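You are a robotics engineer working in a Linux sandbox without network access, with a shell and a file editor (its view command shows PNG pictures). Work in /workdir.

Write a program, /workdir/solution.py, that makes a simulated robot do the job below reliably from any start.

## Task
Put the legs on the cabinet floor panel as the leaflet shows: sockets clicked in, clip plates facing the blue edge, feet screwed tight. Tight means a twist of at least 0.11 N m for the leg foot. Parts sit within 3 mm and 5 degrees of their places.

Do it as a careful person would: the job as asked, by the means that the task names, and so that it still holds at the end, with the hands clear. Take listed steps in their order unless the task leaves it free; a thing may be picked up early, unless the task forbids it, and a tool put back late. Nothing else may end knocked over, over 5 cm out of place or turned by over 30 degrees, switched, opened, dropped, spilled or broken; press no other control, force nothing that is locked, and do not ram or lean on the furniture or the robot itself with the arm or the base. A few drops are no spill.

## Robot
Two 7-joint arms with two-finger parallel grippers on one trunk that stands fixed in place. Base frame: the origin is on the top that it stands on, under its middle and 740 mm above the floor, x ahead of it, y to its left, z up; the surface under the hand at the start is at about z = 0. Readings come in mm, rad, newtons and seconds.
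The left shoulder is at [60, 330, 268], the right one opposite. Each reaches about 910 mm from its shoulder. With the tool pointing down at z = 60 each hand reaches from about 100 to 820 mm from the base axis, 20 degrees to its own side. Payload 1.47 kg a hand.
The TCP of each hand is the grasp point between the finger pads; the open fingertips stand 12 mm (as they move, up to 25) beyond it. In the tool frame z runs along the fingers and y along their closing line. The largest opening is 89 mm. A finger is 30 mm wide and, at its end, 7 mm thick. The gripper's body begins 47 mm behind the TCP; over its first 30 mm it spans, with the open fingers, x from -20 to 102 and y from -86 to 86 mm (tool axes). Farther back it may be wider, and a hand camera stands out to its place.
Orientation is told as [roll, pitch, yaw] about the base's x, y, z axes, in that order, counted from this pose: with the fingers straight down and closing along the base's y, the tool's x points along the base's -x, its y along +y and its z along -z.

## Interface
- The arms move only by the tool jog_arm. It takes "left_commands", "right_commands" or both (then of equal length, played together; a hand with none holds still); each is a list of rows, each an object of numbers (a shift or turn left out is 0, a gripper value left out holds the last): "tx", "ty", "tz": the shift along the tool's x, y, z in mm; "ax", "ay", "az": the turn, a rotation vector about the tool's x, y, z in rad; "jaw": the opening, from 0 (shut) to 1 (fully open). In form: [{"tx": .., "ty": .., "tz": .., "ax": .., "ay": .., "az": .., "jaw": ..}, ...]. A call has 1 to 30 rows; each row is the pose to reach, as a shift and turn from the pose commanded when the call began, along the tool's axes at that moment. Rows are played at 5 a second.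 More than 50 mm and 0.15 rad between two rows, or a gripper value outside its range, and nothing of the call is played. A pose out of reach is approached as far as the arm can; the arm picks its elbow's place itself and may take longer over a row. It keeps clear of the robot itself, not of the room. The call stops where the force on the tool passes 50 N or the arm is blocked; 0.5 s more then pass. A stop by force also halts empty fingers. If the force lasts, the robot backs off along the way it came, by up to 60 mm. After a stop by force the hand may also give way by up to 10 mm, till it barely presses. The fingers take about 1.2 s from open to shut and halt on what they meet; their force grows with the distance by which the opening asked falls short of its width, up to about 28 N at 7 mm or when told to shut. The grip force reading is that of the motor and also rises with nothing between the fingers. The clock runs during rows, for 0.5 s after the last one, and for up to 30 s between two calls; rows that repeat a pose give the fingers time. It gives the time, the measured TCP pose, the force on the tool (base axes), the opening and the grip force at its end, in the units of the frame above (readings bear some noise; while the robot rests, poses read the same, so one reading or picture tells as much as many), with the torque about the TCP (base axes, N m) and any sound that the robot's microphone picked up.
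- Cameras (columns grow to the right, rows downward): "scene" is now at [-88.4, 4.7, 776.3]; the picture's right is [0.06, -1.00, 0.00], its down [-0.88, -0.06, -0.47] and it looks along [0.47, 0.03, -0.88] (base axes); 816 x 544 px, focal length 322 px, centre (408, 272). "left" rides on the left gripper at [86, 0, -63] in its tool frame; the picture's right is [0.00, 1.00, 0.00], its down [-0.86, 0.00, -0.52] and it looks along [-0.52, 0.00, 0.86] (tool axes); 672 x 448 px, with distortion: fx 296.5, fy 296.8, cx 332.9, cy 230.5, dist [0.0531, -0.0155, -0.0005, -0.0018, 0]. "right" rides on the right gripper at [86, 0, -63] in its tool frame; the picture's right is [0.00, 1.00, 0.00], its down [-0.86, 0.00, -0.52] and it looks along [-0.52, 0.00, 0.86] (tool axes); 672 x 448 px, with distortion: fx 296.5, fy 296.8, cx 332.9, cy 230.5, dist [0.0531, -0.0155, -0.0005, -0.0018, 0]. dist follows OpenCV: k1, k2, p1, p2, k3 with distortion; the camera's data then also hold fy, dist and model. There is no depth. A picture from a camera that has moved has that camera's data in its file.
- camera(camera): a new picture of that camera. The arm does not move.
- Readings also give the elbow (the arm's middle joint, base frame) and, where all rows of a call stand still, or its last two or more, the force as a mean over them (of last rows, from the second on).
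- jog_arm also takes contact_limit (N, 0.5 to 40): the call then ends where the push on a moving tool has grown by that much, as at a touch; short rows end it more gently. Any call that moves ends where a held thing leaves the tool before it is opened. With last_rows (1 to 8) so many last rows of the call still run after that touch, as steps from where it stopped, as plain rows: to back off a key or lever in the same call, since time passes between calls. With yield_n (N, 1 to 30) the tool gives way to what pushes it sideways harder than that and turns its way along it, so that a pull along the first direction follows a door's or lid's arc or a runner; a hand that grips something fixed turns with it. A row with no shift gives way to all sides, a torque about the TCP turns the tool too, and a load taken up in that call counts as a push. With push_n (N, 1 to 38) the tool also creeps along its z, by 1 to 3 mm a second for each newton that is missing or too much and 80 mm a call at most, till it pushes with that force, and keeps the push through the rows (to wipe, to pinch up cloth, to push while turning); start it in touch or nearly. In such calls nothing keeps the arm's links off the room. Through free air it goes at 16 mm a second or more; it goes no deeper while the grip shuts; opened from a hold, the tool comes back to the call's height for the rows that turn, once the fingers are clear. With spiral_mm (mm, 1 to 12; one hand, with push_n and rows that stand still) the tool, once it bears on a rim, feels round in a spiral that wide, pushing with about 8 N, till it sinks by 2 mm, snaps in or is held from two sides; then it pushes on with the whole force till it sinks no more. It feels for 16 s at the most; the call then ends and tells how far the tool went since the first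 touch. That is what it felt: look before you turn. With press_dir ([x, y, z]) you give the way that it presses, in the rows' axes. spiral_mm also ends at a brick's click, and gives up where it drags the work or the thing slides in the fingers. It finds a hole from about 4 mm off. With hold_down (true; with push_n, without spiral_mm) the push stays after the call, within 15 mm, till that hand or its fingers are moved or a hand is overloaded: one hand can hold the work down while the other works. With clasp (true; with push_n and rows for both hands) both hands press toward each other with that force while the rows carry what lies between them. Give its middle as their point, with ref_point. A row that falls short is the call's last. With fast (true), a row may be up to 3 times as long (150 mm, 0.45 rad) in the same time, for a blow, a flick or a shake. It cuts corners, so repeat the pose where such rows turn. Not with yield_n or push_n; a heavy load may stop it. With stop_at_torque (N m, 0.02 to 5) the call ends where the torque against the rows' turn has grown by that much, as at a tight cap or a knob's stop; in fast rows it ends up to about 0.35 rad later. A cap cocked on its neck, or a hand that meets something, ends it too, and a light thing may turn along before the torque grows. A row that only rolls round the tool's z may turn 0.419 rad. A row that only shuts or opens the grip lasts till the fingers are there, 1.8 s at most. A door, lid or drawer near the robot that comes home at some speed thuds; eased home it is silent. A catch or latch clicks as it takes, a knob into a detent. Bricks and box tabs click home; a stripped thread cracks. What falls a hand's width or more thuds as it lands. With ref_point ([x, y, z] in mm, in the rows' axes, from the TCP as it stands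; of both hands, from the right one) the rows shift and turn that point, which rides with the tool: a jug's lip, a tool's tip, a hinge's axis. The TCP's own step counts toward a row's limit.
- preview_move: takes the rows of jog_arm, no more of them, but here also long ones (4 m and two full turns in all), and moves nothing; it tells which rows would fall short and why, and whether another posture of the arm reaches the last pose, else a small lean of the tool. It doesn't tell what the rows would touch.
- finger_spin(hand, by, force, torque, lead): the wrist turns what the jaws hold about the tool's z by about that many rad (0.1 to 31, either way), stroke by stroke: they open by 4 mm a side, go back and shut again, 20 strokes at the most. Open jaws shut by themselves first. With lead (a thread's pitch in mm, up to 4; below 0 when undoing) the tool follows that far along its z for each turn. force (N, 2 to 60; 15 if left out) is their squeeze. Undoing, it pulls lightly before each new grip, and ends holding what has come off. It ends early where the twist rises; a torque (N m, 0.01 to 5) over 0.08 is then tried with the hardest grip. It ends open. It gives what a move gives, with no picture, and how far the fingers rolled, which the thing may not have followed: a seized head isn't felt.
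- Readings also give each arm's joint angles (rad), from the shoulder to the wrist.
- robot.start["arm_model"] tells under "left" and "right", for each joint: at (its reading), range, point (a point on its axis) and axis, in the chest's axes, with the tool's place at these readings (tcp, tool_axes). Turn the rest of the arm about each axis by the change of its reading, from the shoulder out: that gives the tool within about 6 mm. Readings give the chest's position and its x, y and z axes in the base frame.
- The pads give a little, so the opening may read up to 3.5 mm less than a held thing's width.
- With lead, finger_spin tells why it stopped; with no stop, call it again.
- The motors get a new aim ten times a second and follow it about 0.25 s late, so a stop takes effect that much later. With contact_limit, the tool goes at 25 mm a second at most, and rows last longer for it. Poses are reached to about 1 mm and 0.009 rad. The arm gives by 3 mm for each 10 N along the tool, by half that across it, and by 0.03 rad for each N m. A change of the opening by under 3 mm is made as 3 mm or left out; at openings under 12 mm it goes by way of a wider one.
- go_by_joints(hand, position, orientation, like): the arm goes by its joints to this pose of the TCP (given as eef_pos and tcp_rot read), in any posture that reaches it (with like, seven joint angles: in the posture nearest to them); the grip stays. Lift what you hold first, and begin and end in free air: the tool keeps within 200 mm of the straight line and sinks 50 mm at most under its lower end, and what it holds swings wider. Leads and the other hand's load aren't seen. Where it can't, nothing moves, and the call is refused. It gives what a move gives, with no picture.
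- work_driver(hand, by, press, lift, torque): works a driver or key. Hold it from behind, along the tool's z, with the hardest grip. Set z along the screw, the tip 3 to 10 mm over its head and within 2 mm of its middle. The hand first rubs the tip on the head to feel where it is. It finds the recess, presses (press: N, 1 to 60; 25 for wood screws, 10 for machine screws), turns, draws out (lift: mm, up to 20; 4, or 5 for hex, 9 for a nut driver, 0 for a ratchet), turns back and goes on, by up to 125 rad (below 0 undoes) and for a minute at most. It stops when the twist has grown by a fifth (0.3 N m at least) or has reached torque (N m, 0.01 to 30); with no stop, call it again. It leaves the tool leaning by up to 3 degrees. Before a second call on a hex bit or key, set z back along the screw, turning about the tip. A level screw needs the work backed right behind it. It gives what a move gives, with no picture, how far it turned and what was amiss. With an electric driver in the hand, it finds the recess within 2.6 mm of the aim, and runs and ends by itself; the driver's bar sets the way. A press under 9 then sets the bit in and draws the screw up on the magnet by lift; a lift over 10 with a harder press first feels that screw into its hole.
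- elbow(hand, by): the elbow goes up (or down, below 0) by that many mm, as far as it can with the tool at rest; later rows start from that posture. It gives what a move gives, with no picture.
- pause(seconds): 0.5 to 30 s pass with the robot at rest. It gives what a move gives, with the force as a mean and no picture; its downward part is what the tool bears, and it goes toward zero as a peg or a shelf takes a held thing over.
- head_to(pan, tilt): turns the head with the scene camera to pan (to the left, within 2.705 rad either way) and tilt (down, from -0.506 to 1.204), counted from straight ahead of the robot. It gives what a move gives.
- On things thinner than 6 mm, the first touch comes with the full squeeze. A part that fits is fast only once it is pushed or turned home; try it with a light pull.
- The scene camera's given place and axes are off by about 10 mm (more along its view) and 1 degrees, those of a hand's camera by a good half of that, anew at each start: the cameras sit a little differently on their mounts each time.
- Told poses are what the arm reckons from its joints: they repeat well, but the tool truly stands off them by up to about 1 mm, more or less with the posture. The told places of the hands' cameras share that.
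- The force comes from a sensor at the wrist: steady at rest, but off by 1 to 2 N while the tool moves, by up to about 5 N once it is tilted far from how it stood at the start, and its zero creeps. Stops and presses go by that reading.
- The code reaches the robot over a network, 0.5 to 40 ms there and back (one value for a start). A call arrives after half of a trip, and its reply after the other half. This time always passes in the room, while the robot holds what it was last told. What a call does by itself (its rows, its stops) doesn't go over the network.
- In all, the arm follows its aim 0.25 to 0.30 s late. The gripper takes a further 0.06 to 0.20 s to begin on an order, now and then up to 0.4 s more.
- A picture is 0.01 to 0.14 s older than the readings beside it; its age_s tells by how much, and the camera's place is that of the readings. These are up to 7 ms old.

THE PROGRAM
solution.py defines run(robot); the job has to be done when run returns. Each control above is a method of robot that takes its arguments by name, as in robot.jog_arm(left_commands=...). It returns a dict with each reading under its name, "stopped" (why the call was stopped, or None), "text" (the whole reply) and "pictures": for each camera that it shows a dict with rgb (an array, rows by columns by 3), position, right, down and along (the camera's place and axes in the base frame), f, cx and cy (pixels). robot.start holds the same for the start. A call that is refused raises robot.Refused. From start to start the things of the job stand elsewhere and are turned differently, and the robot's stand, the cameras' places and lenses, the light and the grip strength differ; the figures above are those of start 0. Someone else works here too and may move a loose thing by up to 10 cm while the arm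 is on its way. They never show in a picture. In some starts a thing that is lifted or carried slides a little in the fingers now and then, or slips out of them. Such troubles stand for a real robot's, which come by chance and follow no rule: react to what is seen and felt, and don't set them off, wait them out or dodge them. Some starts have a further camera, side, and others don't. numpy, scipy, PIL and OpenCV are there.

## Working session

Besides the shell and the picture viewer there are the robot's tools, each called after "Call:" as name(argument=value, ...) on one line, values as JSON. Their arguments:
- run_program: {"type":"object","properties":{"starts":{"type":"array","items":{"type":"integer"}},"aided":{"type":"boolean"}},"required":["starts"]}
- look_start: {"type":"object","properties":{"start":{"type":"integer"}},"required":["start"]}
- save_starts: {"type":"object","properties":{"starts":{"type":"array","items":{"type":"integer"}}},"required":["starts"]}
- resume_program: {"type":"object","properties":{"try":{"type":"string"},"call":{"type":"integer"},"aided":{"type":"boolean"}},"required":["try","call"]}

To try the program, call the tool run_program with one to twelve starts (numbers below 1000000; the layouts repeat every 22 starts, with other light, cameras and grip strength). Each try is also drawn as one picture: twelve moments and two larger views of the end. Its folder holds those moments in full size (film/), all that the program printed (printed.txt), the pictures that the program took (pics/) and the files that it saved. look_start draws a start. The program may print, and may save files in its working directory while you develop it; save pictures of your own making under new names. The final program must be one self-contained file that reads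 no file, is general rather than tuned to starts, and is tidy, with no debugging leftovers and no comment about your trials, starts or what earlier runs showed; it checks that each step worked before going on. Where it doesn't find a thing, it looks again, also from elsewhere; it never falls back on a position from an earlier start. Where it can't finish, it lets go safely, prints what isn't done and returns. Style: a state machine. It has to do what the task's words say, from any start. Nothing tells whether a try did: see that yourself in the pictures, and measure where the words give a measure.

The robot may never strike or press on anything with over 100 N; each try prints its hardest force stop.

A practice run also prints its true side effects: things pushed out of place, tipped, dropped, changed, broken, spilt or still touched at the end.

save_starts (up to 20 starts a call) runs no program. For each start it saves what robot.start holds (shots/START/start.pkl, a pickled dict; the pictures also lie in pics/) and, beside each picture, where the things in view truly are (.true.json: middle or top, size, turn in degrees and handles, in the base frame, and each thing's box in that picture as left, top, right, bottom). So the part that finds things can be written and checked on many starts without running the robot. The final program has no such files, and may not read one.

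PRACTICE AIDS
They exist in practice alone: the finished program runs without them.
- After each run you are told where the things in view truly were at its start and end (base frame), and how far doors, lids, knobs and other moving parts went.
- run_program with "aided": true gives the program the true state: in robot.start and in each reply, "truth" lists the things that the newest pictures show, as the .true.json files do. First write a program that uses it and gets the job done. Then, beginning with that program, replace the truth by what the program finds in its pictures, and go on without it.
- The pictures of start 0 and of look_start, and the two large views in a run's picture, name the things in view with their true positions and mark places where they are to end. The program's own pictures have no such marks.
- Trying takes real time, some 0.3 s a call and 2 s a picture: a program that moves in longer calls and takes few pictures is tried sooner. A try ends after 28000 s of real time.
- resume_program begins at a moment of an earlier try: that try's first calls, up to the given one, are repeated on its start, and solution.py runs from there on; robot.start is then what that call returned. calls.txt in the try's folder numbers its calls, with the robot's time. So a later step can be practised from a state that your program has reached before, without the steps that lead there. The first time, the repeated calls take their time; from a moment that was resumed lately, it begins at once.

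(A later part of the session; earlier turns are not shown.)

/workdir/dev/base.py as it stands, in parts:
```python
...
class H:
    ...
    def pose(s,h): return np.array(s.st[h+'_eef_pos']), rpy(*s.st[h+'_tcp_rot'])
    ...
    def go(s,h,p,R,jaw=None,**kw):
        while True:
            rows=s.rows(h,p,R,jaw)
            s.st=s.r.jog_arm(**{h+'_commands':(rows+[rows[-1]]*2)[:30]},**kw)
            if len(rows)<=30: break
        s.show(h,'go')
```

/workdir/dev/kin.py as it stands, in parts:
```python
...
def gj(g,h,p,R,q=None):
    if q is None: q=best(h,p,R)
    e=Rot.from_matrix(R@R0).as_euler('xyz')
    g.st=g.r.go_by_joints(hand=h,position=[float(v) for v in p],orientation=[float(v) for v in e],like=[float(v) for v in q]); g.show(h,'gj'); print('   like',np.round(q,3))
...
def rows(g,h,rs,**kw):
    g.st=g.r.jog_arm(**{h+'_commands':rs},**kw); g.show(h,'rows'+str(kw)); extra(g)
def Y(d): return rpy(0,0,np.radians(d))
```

View /workdir/view/a.png

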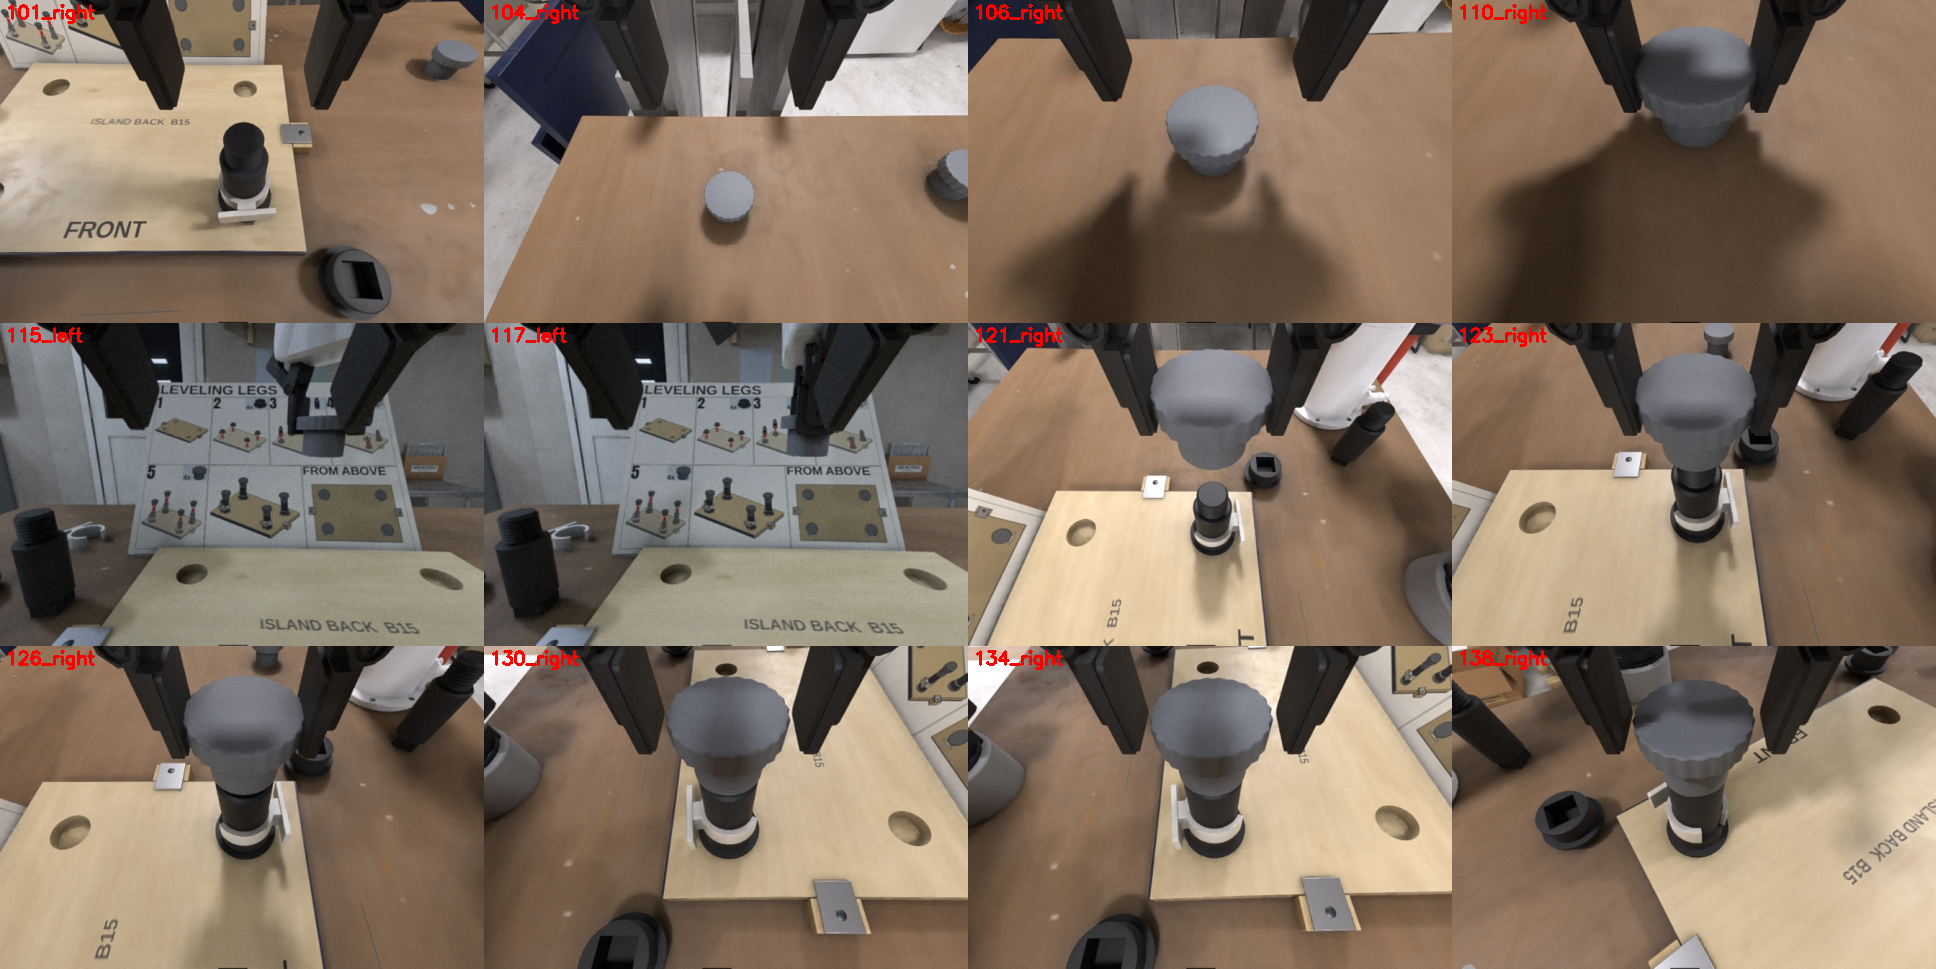

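```bash
cd /workdir; tail -4 runs/010_start0/calls.txt; cat dev/base.py dev/kin.py > solution.py; cat >> solution.py <<'E'
def tr(g,name,c):
    r=g.r.camera(camera='scene')
    print('   TRUTH',[(t['centre'],t['yaw'],t['tilt'],t['foot_top_z']) for t in r['truth'] if name in t['name'] and np.hypot(*(np.array(t['centre'][:2])-c))<40])
def run(robot):
    g=H(robot); h='right'
    g.st=robot.pause(seconds=.5)
    p,R=g.pose(h)
    g.go(h,[275,-70,220],R)
    gj(g,h,[275,-70,220],Y(-90))
    g.go(h,[275,-70,152],Y(-90),jaw=.8)
    rows(g,h,[{'jaw':0}])
    for k in range(26):
        rows(g,h,[{'az':.015 if k<12 else .04}]*3)
        if k%6==5: tr(g,'',[275,-70])
    rows(g,h,[{'jaw':.8}]); tr(g,'',[275,-70])
E
```

```text
112 166.2 s camera
113 202.6 s finger_spin
114 202.6 s camera
115 202.7 s camera
```

Call:
resume_program(try="010_start0", call=113, aided=true)

```text
start 0: the program ran to its end; ended at 244 s after 37 calls; force stops 0; side effects: none; picture: runs/011_start0/film.png
truly, at the start (base frame, mm): cabinet leg middle [295.0, 476.0, 52.0], turned -79.0 degrees; toe kick clip middle [551.0, 410.0, 10.0], turned 154.0 degrees; cabinet leg middle [443.0, -160.0, 52.0], turned -157.0 degrees; toe kick clip middle [394.0, -287.0, 10.0], turned 160.0 degrees; cabinet leg middle [418.0, 347.0, 52.0], turned 95.0 degrees; cabinet leg middle [64.0, -204.0, 52.0], turned 142.0 degrees; leg socket middle [432.0, 455.0, 18.0], turned 167.0 degrees; leg foot middle [162.0, 393.0, 19.0], turned 163.0 degrees; leg socket middle [198.0, -167.0, 18.0], turned -1.0 degrees; leg foot middle [236.0, -417.0, 19.0], turned -14.0 degrees; leg socket middle [185.0, 304.0, 18.0], turned 169.0 degrees; leg foot middle [451.0, 577.0, 19.0], turned -92.0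 degrees; leg socket middle [549.0, -232.0, 18.0], turned 60.0 degrees; leg foot middle [502.0, -388.0, 19.0], turned -55.0 degrees; leaflet middle [601.0, 108.0, 133.0], turned -90.0 degrees
truly, at the end (base frame, mm): cabinet leg middle [295.0, 476.0, 52.0], turned -79.0 degrees; toe kick clip middle [551.0, 410.0, 10.0], turned 154.0 degrees; cabinet leg middle [275.0, -70.0, 78.0], turned 179.0 degrees; toe kick clip middle [269.0, -71.0, 53.0], turned -85.0 degrees; cabinet leg middle [418.0, 347.0, 52.0], turned 95.0 degrees; cabinet leg middle [64.0, -204.0, 52.0], turned 142.0 degrees; leg socket middle [432.0, 455.0, 18.0], turned 167.0 degrees; leg foot middle [162.0, 393.0, 19.0], turned 163.0 degrees; leg socket middle [198.0, -167.0, 18.0], turned -1.0 degrees; leg foot middle [236.0, -417.0, 19.0], turned -14.0 degrees; leg socket middle [185.0, 304.0, 18.0], turned 169.0 degrees; leg foot middle [451.0, 577.0, 19.0], turned -92.0 degrees; leg socket middle [275.0, -70.0, 26.0], turned 91.0 degrees; leg foot middle [275.0, -70.0, 125.0], turned -58.0 degrees; leaflet middle [601.0, 108.0, 133.0], turned -90.0 degrees
mean force': [0.43, 0.52, 0.12], 'right_mean force': [0.24, 0.2, 0.01]}
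rows{} t 237.1 right [275.3, -70.3, 152.4] [-0.003, 0.0, -2.074] F [-1.8, 0.2, 0.5] T [-0.04, 0.12, 1.14] op 53.2 27.7 q [0.764, -0.349, 0.11, 2.62, 0.054, 0.869, -0.236] stop None
   EXTRA {'stopped': None, 'left_mean force': [0.4, 0.53, 0.14], 'right_mean force': [-1.17, 0.1, 0.71]}
rows{} t 238.2 right [275.3, -70.1, 152.4] [-0.003, 0.0, -2.109] F [-0.1, 0.3, 0.0] T [-0.06, -0.04, 1.35] op 53.2 27.5 q [0.759, -0.349, 0.117, 2.62, 0.056, 0.869, -0.201] stop None
   EXTRA {'stopped': None, 'left_mean force': [0.43, 0.48, 0.1], 'right_mean force': [-0.05, 0.29, 0.09]}
rows{} t 239.4 right [275.1, -70.0, 152.3] [-0.002, 0.0, -2.154] F [-0.1, 0.2, 0.2] T [-0.09, -0.03, 1.14] op 53.6 27.9 q [0.752, -0.349, 0.126, 2.62, 0.059, 0.869, -0.155] stop None
   EXTRA {'stopped': None, 'left_mean force': [0.41, 0.49, 0.08], 'right_mean force': [-0.07, 0.33, 0.34]}
rows{} t 240.6 right [275.4, -70.3, 152.3] [-0.005, 0.004, -2.196] F [-0.7, 1.9, 0.0] T [0.04, 0.03, 1.05] op 54.0 27.7 q [0.745, -0.351, 0.129, 2.621, 0.065, 0.867, -0.12] stop None
   EXTRA {'stopped': None, 'left_mean force': [0.42, 0.48, 0.05], 'right_mean force': [-1.15, 1.12, 0.23]}
   TRUTH [([275.0, -70.0, 79.0], 176.0, 0, [26.0, 131.0]), ([269.0, -71.0, 53.0], -85.0, 0, [43.0, 63.0]), ([275.0, -70.0, 26.0], 91.0, 0, [8.0, 43.0]), ([275.0, -70.0, 125.0], -61.0, 0, [106.0, 144.0])]
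rows{} t 241.8 right [275.1, -70.4, 152.3] [-0.004, 0.002, -2.239] F [-0.1, 0.2, 0.3] T [-0.07, 0.04, 1.02] op 54.0 28.1 q [0.738, -0.353, 0.138, 2.621, 0.068, 0.867, -0.08] stop None
   EXTRA {'stopped': None, 'left_mean force': [0.4, 0.48, 0.04], 'right_mean force': [-0.3, 0.26, 0.35]}
rows{} t 243.0 right [275.1, -70.1, 152.2] [-0.003, 0.003, -2.285] F [0.5, 0.3, 0.3] T [-0.06, -0.01, 0.96] op 54.0 28.5 q [0.731, -0.353, 0.147, 2.623, 0.07, 0.866, -0.035] stop None
   EXTRA {'stopped': None, 'left_mean force': [0.41, 0.5, 0.06], 'right_mean force': [0.38, 0.18, 0.07]}
rows{} t 244.1 right [275.4, -70.2, 152.1] [-0.003, 0.003, -2.311] F [0.2, 0.4, 0.3] T [-0.07, 0.02, 0.0] op 71.6 0.0 q [0.726, -0.353, 0.15, 2.623, 0.072, 0.866, -0.01] stop None
   EXTRA {'stopped': None, 'left_mean force': [0.43, 0.52, 0.05], 'right_mean force': [-0.08, 0.41, 0.22]}
   TRUTH [([275.0, -70.0, 78.0], 179.0, 0, [26.0, 131.0]), ([269.0, -71.0, 53.0], -85.0, 0, [43.0, 63.0]), ([275.0, -70.0, 26.0], 91.0, 0, [8.0, 43.0]), ([275.0, -70.0, 125.0], -58.0, 0, [106.0, 144.0])]
```

```bash
cd /workdir; D=$(ls -d runs/* | tail -1); echo $D; cat $D/printed.txt | grep -v "like" | sed 's/ q \[[^]]*\]//' | grep -v "EXTRA {'stopped': None, 'left_mean force': [^a-z]*'right_mean force': [^a-z]*$" | cut -c1-330
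```

```text
runs/011_start0
go t 205.2 right [274.8, -70.1, 219.9] [0.012, 0.007, 2.536] F [-0.2, 0.4, 0.1] T [-0.07, -0.04, 0.0] op 66.4 0.1 stop None
gj t 208.2 right [274.4, -69.6, 219.5] [0.002, -0.001, -1.571] F [0.0, -0.1, 0.1] T [0.0, 0.01, -0.01] op 66.4 0.1 stop None
go t 209.6 right [275.1, -70.0, 152.4] [0.002, -0.001, -1.571] F [-0.1, 0.2, 0.1] T [-0.04, -0.02, 0.01] op 71.2 0.1 stop None
rows{} t 211.6 right [275.1, -70.0, 152.4] [0.002, -0.001, -1.571] F [-0.2, 0.3, 0.4] T [-0.06, -0.02, 0.0] op 52.8 27.5 stop None
rows{} t 212.7 right [275.1, -70.0, 152.4] [0.002, 0.0, -1.583] F [0.1, 0.5, 0.4] T [-0.06, -0.02, 0.0] op 52.8 27.1 stop None
rows{} t 213.9 right [275.1, -70.0, 152.4] [0.002, 0.0, -1.601] F [0.4, 0.3, 0.3] T [-0.05, 0.03, 0.01] op 52.8 27.3 stop None
rows{} t 215.1 right [275.5, -69.9, 152.5] [-0.002, 0.0, -1.615] F [-0.3, 0.2, 0.5] T [-0.06, -0.06, 0.05] op 52.8 27.3 stop None
rows{} t 216.2 right [275.5, -69.9, 152.5] [-0.002, 0.0, -1.625] F [0.0, 0.2, 0.3] T [-0.06, 0.0, 0.23] op 52.8 27.6 stop None
rows{} t 217.4 right [275.4, -69.9, 152.5] [-0.002, 0.0, -1.632] F [-0.1, 0.3, 0.4] T [-0.07, 0.0, 0.35] op 52.8 27.3 stop None
rows{} t 218.6 right [275.3, -69.9, 152.5] [0.0, -0.002, -1.643] F [0.0, 0.3, 0.5] T [-0.09, 0.01, 0.54] op 52.8 27.4 stop None
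   TRUTH [([275.0, -70.0, 79.0], 177.0, 0, [26.0, 131.0]), ([269.0, -71.0, 53.0], -85.0, 0, [43.0, 63.0]), ([275.0, -70.0, 26.0], 91.0, 0, [8.0, 43.0]), ([275.0, -70.0, 125.0], -60.0, 0, [106.0, 144.0])]
rows{} t 219.8 right [275.2, -69.8, 152.5] [0.0, -0.002, -1.653] F [0.0, 0.0, 0.2] T [-0.08, -0.02, 0.83] op 52.8 27.2 stop None
rows{} t 220.9 right [275.1, -69.8, 152.4] [0.002, -0.002, -1.657] F [0.0, -0.1, 0.5] T [-0.06, -0.03, 1.0] op 52.8 27.5 stop None
rows{} t 222.9 right [275.0, -69.6, 152.4] [0.002, -0.002, -1.669] F [0.2, 0.2, 0.2] T [-0.04, -0.01, 1.09] op 53.2 26.8 stop None
rows{} t 224.1 right [275.3, -70.1, 152.5] [0.0, -0.002, -1.686] F [-0.1, 0.1, 0.5] T [-0.09, 0.01, 1.15] op 53.2 27.7 stop None
rows{} t 225.3 right [275.1, -69.9, 152.4] [0.002, -0.002, -1.698] F [0.3, 0.4, 0.6] T [-0.07, -0.01, 1.28] op 53.2 27.2 stop None
rows{} t 226.4 right [275.0, -69.7, 152.4] [0.002, -0.001, -1.712] F [0.4, 0.2, 0.1] T [-0.06, -0.01, 1.32] op 53.2 27.7 stop None
   TRUTH [([275.0, -70.0, 78.0], 176.0, 0, [26.0, 131.0]), ([269.0, -71.0, 53.0], -85.0, 0, [43.0, 63.0]), ([275.0, -70.0, 26.0], 91.0, 0, [8.0, 43.0]), ([275.0, -70.0, 125.0], -61.0, 0, [106.0, 144.0])]
rows{} t 227.7 right [275.2, -70.3, 152.4] [0.0, -0.004, -1.756] F [-0.6, -0.1, 0.6] T [-0.09, 0.0, 1.17] op 53.6 27.9 stop None
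rows{} t 228.8 right [275.1, -70.2, 152.3] [0.0, -0.004, -1.793] F [-0.1, 0.1, 0.2] T [-0.13, 0.0, 1.1] op 54.0 28.0 stop None
rows{} t 230.0 right [275.2, -70.3, 152.3] [-0.002, 0.002, -1.838] F [0.0, -0.2, 0.2] T [-0.05, 0.03, 1.04] op 54.0 27.9 stop None
rows{} t 231.2 right [275.1, -70.0, 152.3] [0.0, 0.002, -1.883] F [0.6, 0.5, 0.2] T [-0.04, 0.02, 0.98] op 54.0 27.8 stop None
rows{} t 232.3 right [275.4, -70.3, 152.3] [-0.004, 0.003, -1.927] F [-0.7, 0.8, 0.5] T [-0.05, 0.08, 0.88] op 53.6 28.1 stop None
rows{} t 233.5 right [275.1, -70.2, 152.3] [-0.001, 0.002, -1.967] F [-0.3, 0.2, 0.1] T [-0.08, -0.02, 0.69] op 53.6 27.5 stop None
   TRUTH [([275.0, -70.0, 79.0], 177.0, 0, [26.0, 131.0]), ([269.0, -71.0, 53.0], -85.0, 0, [43.0, 63.0]), ([275.0, -70.0, 26.0], 91.0, 0, [8.0, 43.0]), ([275.0, -70.0, 125.0], -60.0, 0, [106.0, 144.0])]
rows{} t 234.7 right [275.3, -70.0, 152.4] [-0.002, 0.002, -2.005] F [-0.4, 0.3, 0.4] T [-0.06, 0.04, 0.76] op 53.2 28.3 stop None
rows{} t 235.9 right [275.2, -69.9, 152.4] [0.0, 0.002, -2.042] F [0.2, 0.3, -0.1] T [-0.06, -0.04, 0.97] op 52.8 27.1 stop None
rows{} t 237.1 right [275.3, -70.3, 152.4] [-0.003, 0.0, -2.074] F [-1.8, 0.2, 0.5] T [-0.04, 0.12, 1.14] op 53.2 27.7 stop None
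rows{} t 238.2 right [275.3, -70.1, 152.4] [-0.003, 0.0, -2.109] F [-0.1, 0.3, 0.0] T [-0.06, -0.04, 1.35] op 53.2 27.5 stop None
rows{} t 239.4 right [275.1, -70.0, 152.3] [-0.002, 0.0, -2.154] F [-0.1, 0.2, 0.2] T [-0.09, -0.03, 1.14] op 53.6 27.9 stop None
rows{} t 240.6 right [275.4, -70.3, 152.3] [-0.005, 0.004, -2.196] F [-0.7, 1.9, 0.0] T [0.04, 0.03, 1.05] op 54.0 27.7 stop None
   TRUTH [([275.0, -70.0, 79.0], 176.0, 0, [26.0, 131.0]), ([269.0, -71.0, 53.0], -85.0, 0, [43.0, 63.0]), ([275.0, -70.0, 26.0], 91.0, 0, [8.0, 43.0]), ([275.0, -70.0, 125.0], -61.0, 0, [106.0, 144.0])]
rows{} t 241.8 right [275.1, -70.4, 152.3] [-0.004, 0.002, -2.239] F [-0.1, 0.2, 0.3] T [-0.07, 0.04, 1.02] op 54.0 28.1 stop None
rows{} t 243.0 right [275.1, -70.1, 152.2] [-0.003, 0.003, -2.285] F [0.5, 0.3, 0.3] T [-0.06, -0.01, 0.96] op 54.0 28.5 stop None
rows{} t 244.1 right [275.4, -70.2, 152.1] [-0.003, 0.003, -2.311] F [0.2, 0.4, 0.3] T [-0.07, 0.02, 0.0] op 71.6 0.0 stop None
   TRUTH [([275.0, -70.0, 78.0], 179.0, 0, [26.0, 131.0]), ([269.0, -71.0, 53.0], -85.0, 0, [43.0, 63.0]), ([275.0, -70.0, 26.0], 91.0, 0, [8.0, 43.0]), ([275.0, -70.0, 125.0], -58.0, 0, [106.0, 144.0])]
```

```bash
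cd /workdir; ls; ls dev runs; wc -l dev/*.py; cat dev/base.py dev/kin.py
```

```text
dev
pics
runs
shots
solution.py
start0
view
dev:
base.py
cal0.npy
cam.py
kin.py
maps.py
mont.py
sheet.py
t1.py
t2.py
t3.py
t4.py
truth.py

runs:
002_start1
004_start0
005_start0
006_start0
007_start0
008_start0
009_start0
010_start0
011_start0
   38 dev/base.py
   52 dev/cam.py
   40 dev/kin.py
   32 dev/maps.py
   13 dev/mont.py
   12 dev/sheet.py
    7 dev/t1.py
   47 dev/t2.py
   80 dev/t3.py
   10 dev/t4.py
    2 dev/truth.py
  333 total
import numpy as np, cv2, pickle, math, time
from scipy.spatial.transform import Rotation as Rot
R0=np.diag([-1.,1,-1])
def rpy(r,p,y): return Rot.from_euler('xyz',[r,p,y]).as_matrix()@R0
class H:
    def __init__(s,robot):
        s.r=robot; s.st=robot.start; s.n=0
    def pose(s,h): return np.array(s.st[h+'_eef_pos']), rpy(*s.st[h+'_tcp_rot'])
    def rows(s,h,p,R,jaw=None,step=45,astep=.14):
        p0,Rr=s.pose(h)
        d=Rr.T@(np.array(p,float)-p0); w=Rot.from_matrix(Rr.T@R).as_rotvec()
        n=int(max(1,np.ceil(np.linalg.norm(d)/step),np.ceil(np.linalg.norm(w)/astep)))
        out=[]
        for k in range(1,n+1):
            f=k/n
            r=dict(zip(('tx','ty','tz','ax','ay','az'),map(float,np.r_[d*f,w*f])))
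            if jaw is not None: r['jaw']=jaw
            out.append(r)
        return out
    def show(s,h,tag=''):
        st=s.st
        print(tag,'t',st['t'],h,st[h+'_eef_pos'],st[h+'_tcp_rot'],'F',st[h+'_contact_force'],'T',st[h+'_ft_torque'],'op',st[h+'_opening'],st[h+'_grasp_force'],'q',st[h+'_joint angles'],'stop',st['stopped'])
    def move(s,h,p,R,jaw=None,step=45,hold=0,**kw):
        rows=s.rows(h,p,R,jaw,step); rows+=[rows[-1]]*hold
        s.st=s.r.jog_arm(**{h+'_commands':rows[:30]},**kw); s.show(h,'move'); return s.st
    def jaw(s,h,j,n=1):
        s.st=s.r.jog_arm(**{h+'_commands':[{'jaw':j}]*n}); s.show(h,'jaw')
    def cam(s,h,tag=''):
        r=s.r.camera(camera=h); s.n+=1
        d={k:v for k,v in r.items() if k not in('pictures',)}; d['pic']=r['pictures'][h]; d['hand']=h; d['tag']=tag
        pickle.dump(d,open(f'v{s.n:03d}_{h}_{tag}.pkl','wb'))
        return r['pictures'][h]
    def go(s,h,p,R,jaw=None,**kw):
        while True:
            rows=s.rows(h,p,R,jaw)
            s.st=s.r.jog_arm(**{h+'_commands':(rows+[rows[-1]]*2)[:30]},**kw)
            if len(rows)<=30: break
        s.show(h,'go')
SH={'left':np.array([60.,330,268]),'right':np.array([60.,-330,268])}
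SG={'left':np.array([-1.,1,-1,1,-1,1,-1]),'right':np.ones(7)}
LO=np.array([-3.054,-2.024,-3.054,-.052,-3.054,-1.658,-3.054]); HI=np.array([3.054,2.059,3.054,3.159,3.054,3.106,3.054])
UA=np.array([52.5,0,293]); FA=np.array([-77.5,0,342.5]); WR=np.array([-76,0,246.8]); T0=np.diag([-1.,-1,1])
def Rz(a): c,s=np.cos(a),np.sin(a); return np.array([[c,-s,0],[s,c,0],[0,0,1.]])
def Ry(a): c,s=np.cos(a),np.sin(a); return np.array([[c,0,s],[0,1.,0],[-s,0,c]])
def wrap(a): return (a+np.pi)%(2*np.pi)-np.pi
def fk(h,q):
    q=np.array(q)*SG[h]; R3=Rz(q[0])@Ry(q[1])@Rz(q[2]); R4=R3@Ry(q[3]); R6=R4@Rz(q[4])@Ry(q[5])
    E=SH[h]+R3@UA; W=E+R4@FA
    return W+R6@WR,R6@Rz(q[6])@T0,E,W
def ik(h,p,R,deltas=(0,)):
    out=[]; d=(R@T0).T@(np.array(p)-SH[h]); base=np.pi-np.arctan2(d[1],d[0])
    for dl in deltas:
        q7=wrap(base+dl); R6=R@T0@Rz(-q7); v=R6.T@(np.array(p)-SH[h])-WR
        c=(v@v-UA@UA-FA@FA)/2/np.linalg.norm(UA)/np.linalg.norm(FA)
        if abs(c)>1: continue
        q4=np.arctan2(UA[0],UA[2])-np.arctan2(FA[0],FA[2])+np.arccos(c); w=Ry(-q4)@UA+FA
        k=w[2]/np.hypot(v[0],v[2])
        if abs(k)>1: continue
        for sg in(1,-1):
            q6=wrap(-np.arctan2(v[0],v[2])+sg*np.arccos(k)); u=Ry(q6)@v
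            q5=wrap(np.arctan2(0,w[0])-np.arctan2(u[1],u[0])); R3=R6@Ry(-q6)@Rz(-q5)@Ry(-q4)
            for s2 in(1,-1):
                q2=s2*np.arccos(np.clip(R3[2,2],-1,1)); q1=np.arctan2(s2*R3[1,2],s2*R3[0,2]); q3=np.arctan2(s2*R3[2,1],-s2*R3[2,0])
                q=np.array([q1,q2,q3,q4,q5,q6,q7])
                if (q>LO).all() and (q<HI).all(): out.append(q*SG[h])
    return out
def best(h,p,R):
    c=ik(h,p,R,np.radians(np.arange(-180,180,5)))
    return min(c,key=lambda q:q[2]**2+q[4]**2) if c else None
def gj(g,h,p,R,q=None):
    if q is None: q=best(h,p,R)
    e=Rot.from_matrix(R@R0).as_euler('xyz')
    g.st=g.r.go_by_joints(hand=h,position=[float(v) for v in p],orientation=[float(v) for v in e],like=[float(v) for v in q]); g.show(h,'gj'); print('   like',np.round(q,3))
def extra(g):
    print('   EXTRA',{k:v for k,v in g.st.items() if not any(k.endswith(e) for e in('_eef_pos','_tcp_rot','_contact_force','_ft_torque','_opening','_grasp_force','angles','_elbow')) and k not in('text','pictures','truth','t','chest position','chest axes','head pan, tilt') and 'allow a turn' not in k})
def rows(g,h,rs,**kw):
    g.st=g.r.jog_arm(**{h+'_commands':rs},**kw); g.show(h,'rows'+str(kw)); extra(g)
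def Y(d): return rpy(0,0,np.radians(d))
```

```bash
cd /workdir; cat dev/cam.py dev/t2.py dev/maps.py dev/mont.py
```

```text
import numpy as np, cv2, pickle, glob
from scipy.spatial.transform import Rotation as Rot
from scipy.ndimage import map_coordinates
R0=np.diag([-1.,1,-1])
def rpy(r,p,y): return Rot.from_euler('xyz',[r,p,y]).as_matrix()@R0
class Cam:
    def __init__(s,pic,fix=np.zeros(7)):
        s.pic=pic; s.set(fix)
    def set(s,fix):
        p=s.pic
        R=np.array([p['right'],p['down'],p['along']]).T
        U,_,V=np.linalg.svd(R); R=U@V
        s.c=np.array(p['position'])+R@fix[:3]; s.R=R@Rot.from_rotvec(fix[3:6]).as_matrix()
        k=1+(fix[6] if len(fix)>6 else 0)
        s.f=np.array([p['f'],p.get('fy',p['f'])])*k; s.o=np.array([p['cx'],p['cy']]); s.d=np.array(p.get('dist',np.zeros(5)))
        return s
    def warp(s,n):
        k1,k2,p1,p2,k3=s.d; x,y=n[...,0],n[...,1]; r=np.minimum(x*x+y*y,2.6); g=1+r*(k1+r*(k2+r*k3))
        return np.stack([x*g+2*p1*x*y+p2*(r+2*x*x),y*g+p1*(r+2*y*y)+2*p2*x*y],-1)
    def proj(s,P):
        q=(np.asarray(P,float)-s.c)@s.R
        return s.warp(q[...,:2]/np.maximum(q[...,2:],1))*s.f+s.o
    def ray(s,uv):
        m=(np.asarray(uv,float)-s.o)/s.f; n=m.copy()
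        for _ in range(8): n=n+m-s.warp(n)
        return np.concatenate([n,np.ones_like(n[...,:1])],-1)@s.R.T
    def onz(s,uv,z):
        d=s.ray(uv); return s.c+d*((z-s.c[2])/d[...,2:])
    def top(s,x0,x1,y0,y1,z,res=1.):
        xs=np.arange(x1,x0,-res); ys=np.arange(y1,y0,-res)
        X,Y=np.meshgrid(xs,ys,indexing='ij'); uv=s.proj(np.stack([X,Y,X*0+z],-1)).astype(np.float32)
        return cv2.remap(s.pic['rgb'],uv[...,0],uv[...,1],cv2.INTER_CUBIC)
def load(pat): return [pickle.load(open(f,'rb')) for f in sorted(glob.glob(pat))]
import json
def loadpic(f):
    p=json.load(open(f[:-4]+'.json')); p['rgb']=cv2.imread(f)[:,:,::-1].copy(); return p
def side(c,ctr,z0,z1,half=40,res=.2,gamma=.6):
    """resample the vertical plane through ctr that faces the camera"""
    d=np.array(ctr[:2])-c.c[:2]; d/=np.linalg.norm(d); r=np.array([d[1],-d[0],0])
    u=np.arange(-half,half,res); z=np.arange(z1,z0,-res); Z,U=np.meshgrid(z,u,indexing='ij')
    P=np.array([ctr[0],ctr[1],0])+U[...,None]*r+Z[...,None]*np.array([0,0,1.])
    uv=c.proj(P).astype(np.float32); im=cv2.remap(c.pic['rgb'],uv[...,0],uv[...,1],cv2.INTER_CUBIC)
    return (255*(im/255.)**gamma).astype(np.uint8)
def circ(c,r,z,n=60):
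    t=np.linspace(0,2*np.pi,n); return np.stack([c[0]+r*np.cos(t),c[1]+r*np.sin(t),t*0+z],1)
def zoom(c,curves,ctr,half=90,k=4,gamma=.6,rot=True):
    u,v=np.round(c.proj(ctr)).astype(int)
    im=cv2.copyMakeBorder(c.pic['rgb'],400,400,400,400,0)[v-half+400:v+half+400,u-half+400:u+half+400]
    im=(255*(cv2.resize(im,None,fx=k,fy=k,interpolation=cv2.INTER_CUBIC)/255.)**gamma).astype(np.uint8)[:,:,::-1].copy()
    for P in curves:
        for q in (c.proj(P)-[u-half,v-half]+.5)*k-.5: cv2.circle(im,tuple(np.round(q).astype(int)),1,(0,255,0),-1)
    return im[::-1,::-1].copy() if rot else im
from cam import *
from scipy.optimize import least_squares
V=load('../runs/005_start0/v*panel.pkl')
V=[v for v in V]
def edges(c,G,P,Pn,rng,sign=1):
    a=c.proj(P); n=c.proj(P+Pn*.5)-a; 
    t=c.proj(P+np.cross([0,0,1],Pn)*.5)-a; t/=np.linalg.norm(t,axis=1,keepdims=True)
    nn=np.stack([-t[:,1],t[:,0]],1); nn*=np.sign((nn*n).sum(1))[:,None]
    s=np.arange(-rng,rng+.01,.25)
    pts=a[:,None]+nn[:,None]*s[None,:,None]
    g=0
    for k in (-1,0,1):
        q=pts+t[:,None]*k
        g=g+map_coordinates(G,[q[...,1]+nn[:,None,1]*.75,q[...,0]+nn[:,None,0]*.75],order=1)-map_coordinates(G,[q[...,1]-nn[:,None,1]*.75,q[...,0]-nn[:,None,0]*.75],order=1)
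    g=g*sign/3; i=g.argmax(1); ok=(i>0)&(i<len(s)-1)&(g.max(1)>.04)&(a[:,0]>8)&(a[:,0]<664)&(a[:,1]>8)&(a[:,1]<440)
    w=np.clip(g-g.max(1,keepdims=True)*.7,0,None)*(np.abs(s[None]-s[i][:,None])<2)
    so=(w*s).sum(1)/np.maximum(w.sum(1),1e-9)
    return ok,a+nn*so[:,None],nn
th=np.linspace(0,2*np.pi,40,endpoint=False); U=np.stack([np.cos(th),np.sin(th),th*0],1)
def model(p):
    x,y,a,z,r,xf,xb,yl,yr=p[:9]; H=p[9:17].reshape(4,2)
    P=[];N=[]
    for h in H: P.append(np.r_[h,0]+U*r);N.append(U)
    u=np.linspace(-185,185,30); v=np.r_[np.linspace(-125,-35,10),np.linspace(35,125,10)]
    P+=[np.stack([u*0+xf,u,u*0],1),np.stack([u*0+xb,u,u*0],1),np.stack([v,v*0+yl,v*0],1),np.stack([v,v*0+yr,v*0],1)]
    N+=[np.tile([1,0,0],(30,1)),np.tile([-1,0,0],(30,1)),np.tile([0,-1,0],(20,1)),np.tile([0,1,0],(20,1))]
    R=Rot.from_rotvec([0,0,a]).as_matrix()
    return np.vstack(P)@R.T+[x,y,z],np.vstack(N)@R.T
p=np.r_[361,68,-.005,18,17.5,-140,140,200,-200,-85,140,-85,-140,85,140,85,-140,np.zeros(14)]
Gs=[np.log(cv2.GaussianBlur(v['pic']['rgb'].astype(np.float32).mean(2),(0,0),.7)+20) for v in V]
C=[Cam(v['pic']) for v in V]
fx=lambda p,v:p[17:24] if v['hand']=='right' else p[24:31]
for rng in (10,8,5,3,2,2):
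    P,N=model(p); obs=[]
    for v,c,G in zip(V,C,Gs):
        c.set(fx(p,v)); obs.append(edges(c,G,P,N,rng))
    def res(p,split=False):
        P,N=model(p); r=[((c.set(fx(p,v)).proj(P[ok])-e[ok])*n[ok]).sum(1) for v,c,(ok,e,n) in zip(V,C,obs)]
        if split: return r
        H=p[9:17].reshape(4,2)
        return np.r_[np.concatenate(r),H.mean(0)*10,(H[0,0]-H[1,0])*10]
    p=least_squares(res,p,loss='cauchy',f_scale=.5 if rng<4 else 1.5,x_scale='jac',max_nfev=15).x
    print(rng,np.median(np.abs(res(p))))
np.set_printoptions(suppress=True,linewidth=200)
print(np.round(p[:9],3),np.round(p[9:17],2));print(np.round(p[17:24],4));print(np.round(p[24:],4))
print([round(float(np.median(np.abs(r))),2) for r in res(p,True)])
np.save('cal0.npy',p)
import json,glob,pickle,numpy as np,cv2
def truth(i):
    th={}
    for f in glob.glob(f'/workdir/shots/{i}/pics/*.true.json'):
        for t in json.load(open(f))['things']:
            th[(t['name'],tuple(t['centre']))]=t
    return list(th.values())
if __name__=='__main__':
  tiles=[]
  for i in range(24):
    th=truth(i)
    if i+22<40:
        th2=truth(i+22)
        same=sum(any(np.allclose(a['centre'],b['centre'],atol=2) for b in th) for a in th2)
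        print(i,len(th),len(th2),'same',same)
    im=np.full((270,400,3),255,np.uint8)
    P=lambda x,y:(int(200-y/4),int(215-x/4))
    for y in (330,-330): cv2.circle(im,P(60,y),16,(150,150,150),1)
    cv2.circle(im,P(0,0),12,(150,150,150),1)
    for t in th:
        c={'cabinet leg':(0,0,255),'leg socket':(0,0,0),'leg foot':(255,100,0),'toe kick clip':(0,160,0),'leaflet':(200,0,200)}[t['name']]
        if t['name']=='leaflet':
            b=cv2.boxPoints(((t['centre'][0],t['centre'][1]),(420,193),t['yaw']))
            cv2.polylines(im,[np.array([P(*q) for q in b])],True,c)
        else: cv2.circle(im,P(*t['centre'][:2]),int(t['size'][0]/8),c,-1)
    cv2.putText(im,str(i),(5,20),0,.7,(0,0,0),2); cv2.rectangle(im,(0,0),(399,269),(0,0,0))
    tiles.append(im)
  cv2.imwrite('view/maps.png',np.vstack([np.hstack(tiles[k*4:k*4+4]) for k in range(6)]))
  for i in range(20,40):
        s=pickle.load(open(f'shots/{i}/start.pkl','rb'))
        p=s['pictures']['scene']
        print(i,p['rgb'].shape,np.round(p['position']),np.round(p['along'],2),p['f'],s.get('head pan, tilt'),list(s['pictures']), [ (s['pictures'][h]['rgb'].shape, s['pictures'][h]['f']) for h in ('left','right')], s['left_eef_pos'],s['right_eef_pos'],s['chest position'])
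import sys,cv2,numpy as np
# mont.py out cols scale rot files...
out,cols,sc,rot=sys.argv[1],int(sys.argv[2]),float(sys.argv[3]),int(sys.argv[4])
ims=[]
for f in sys.argv[5:]:
    im=cv2.imread(f)
    if rot: im=im[::-1,::-1].copy()
    im=cv2.resize(im,None,fx=sc,fy=sc,interpolation=cv2.INTER_CUBIC if sc>1 else cv2.INTER_AREA)
    if ims and im.shape!=ims[0].shape: im=cv2.resize(im,ims[0].shape[1::-1])
    cv2.putText(im,f.split('/')[-1][:-4],(5,18),0,.6,(0,0,255),2)
    ims.append(im)
while len(ims)%cols: ims.append(np.zeros_like(ims[0]))
cv2.imwrite(out,np.vstack([np.hstack(ims[i:i+cols]) for i in range(0,len(ims),cols)]))
```

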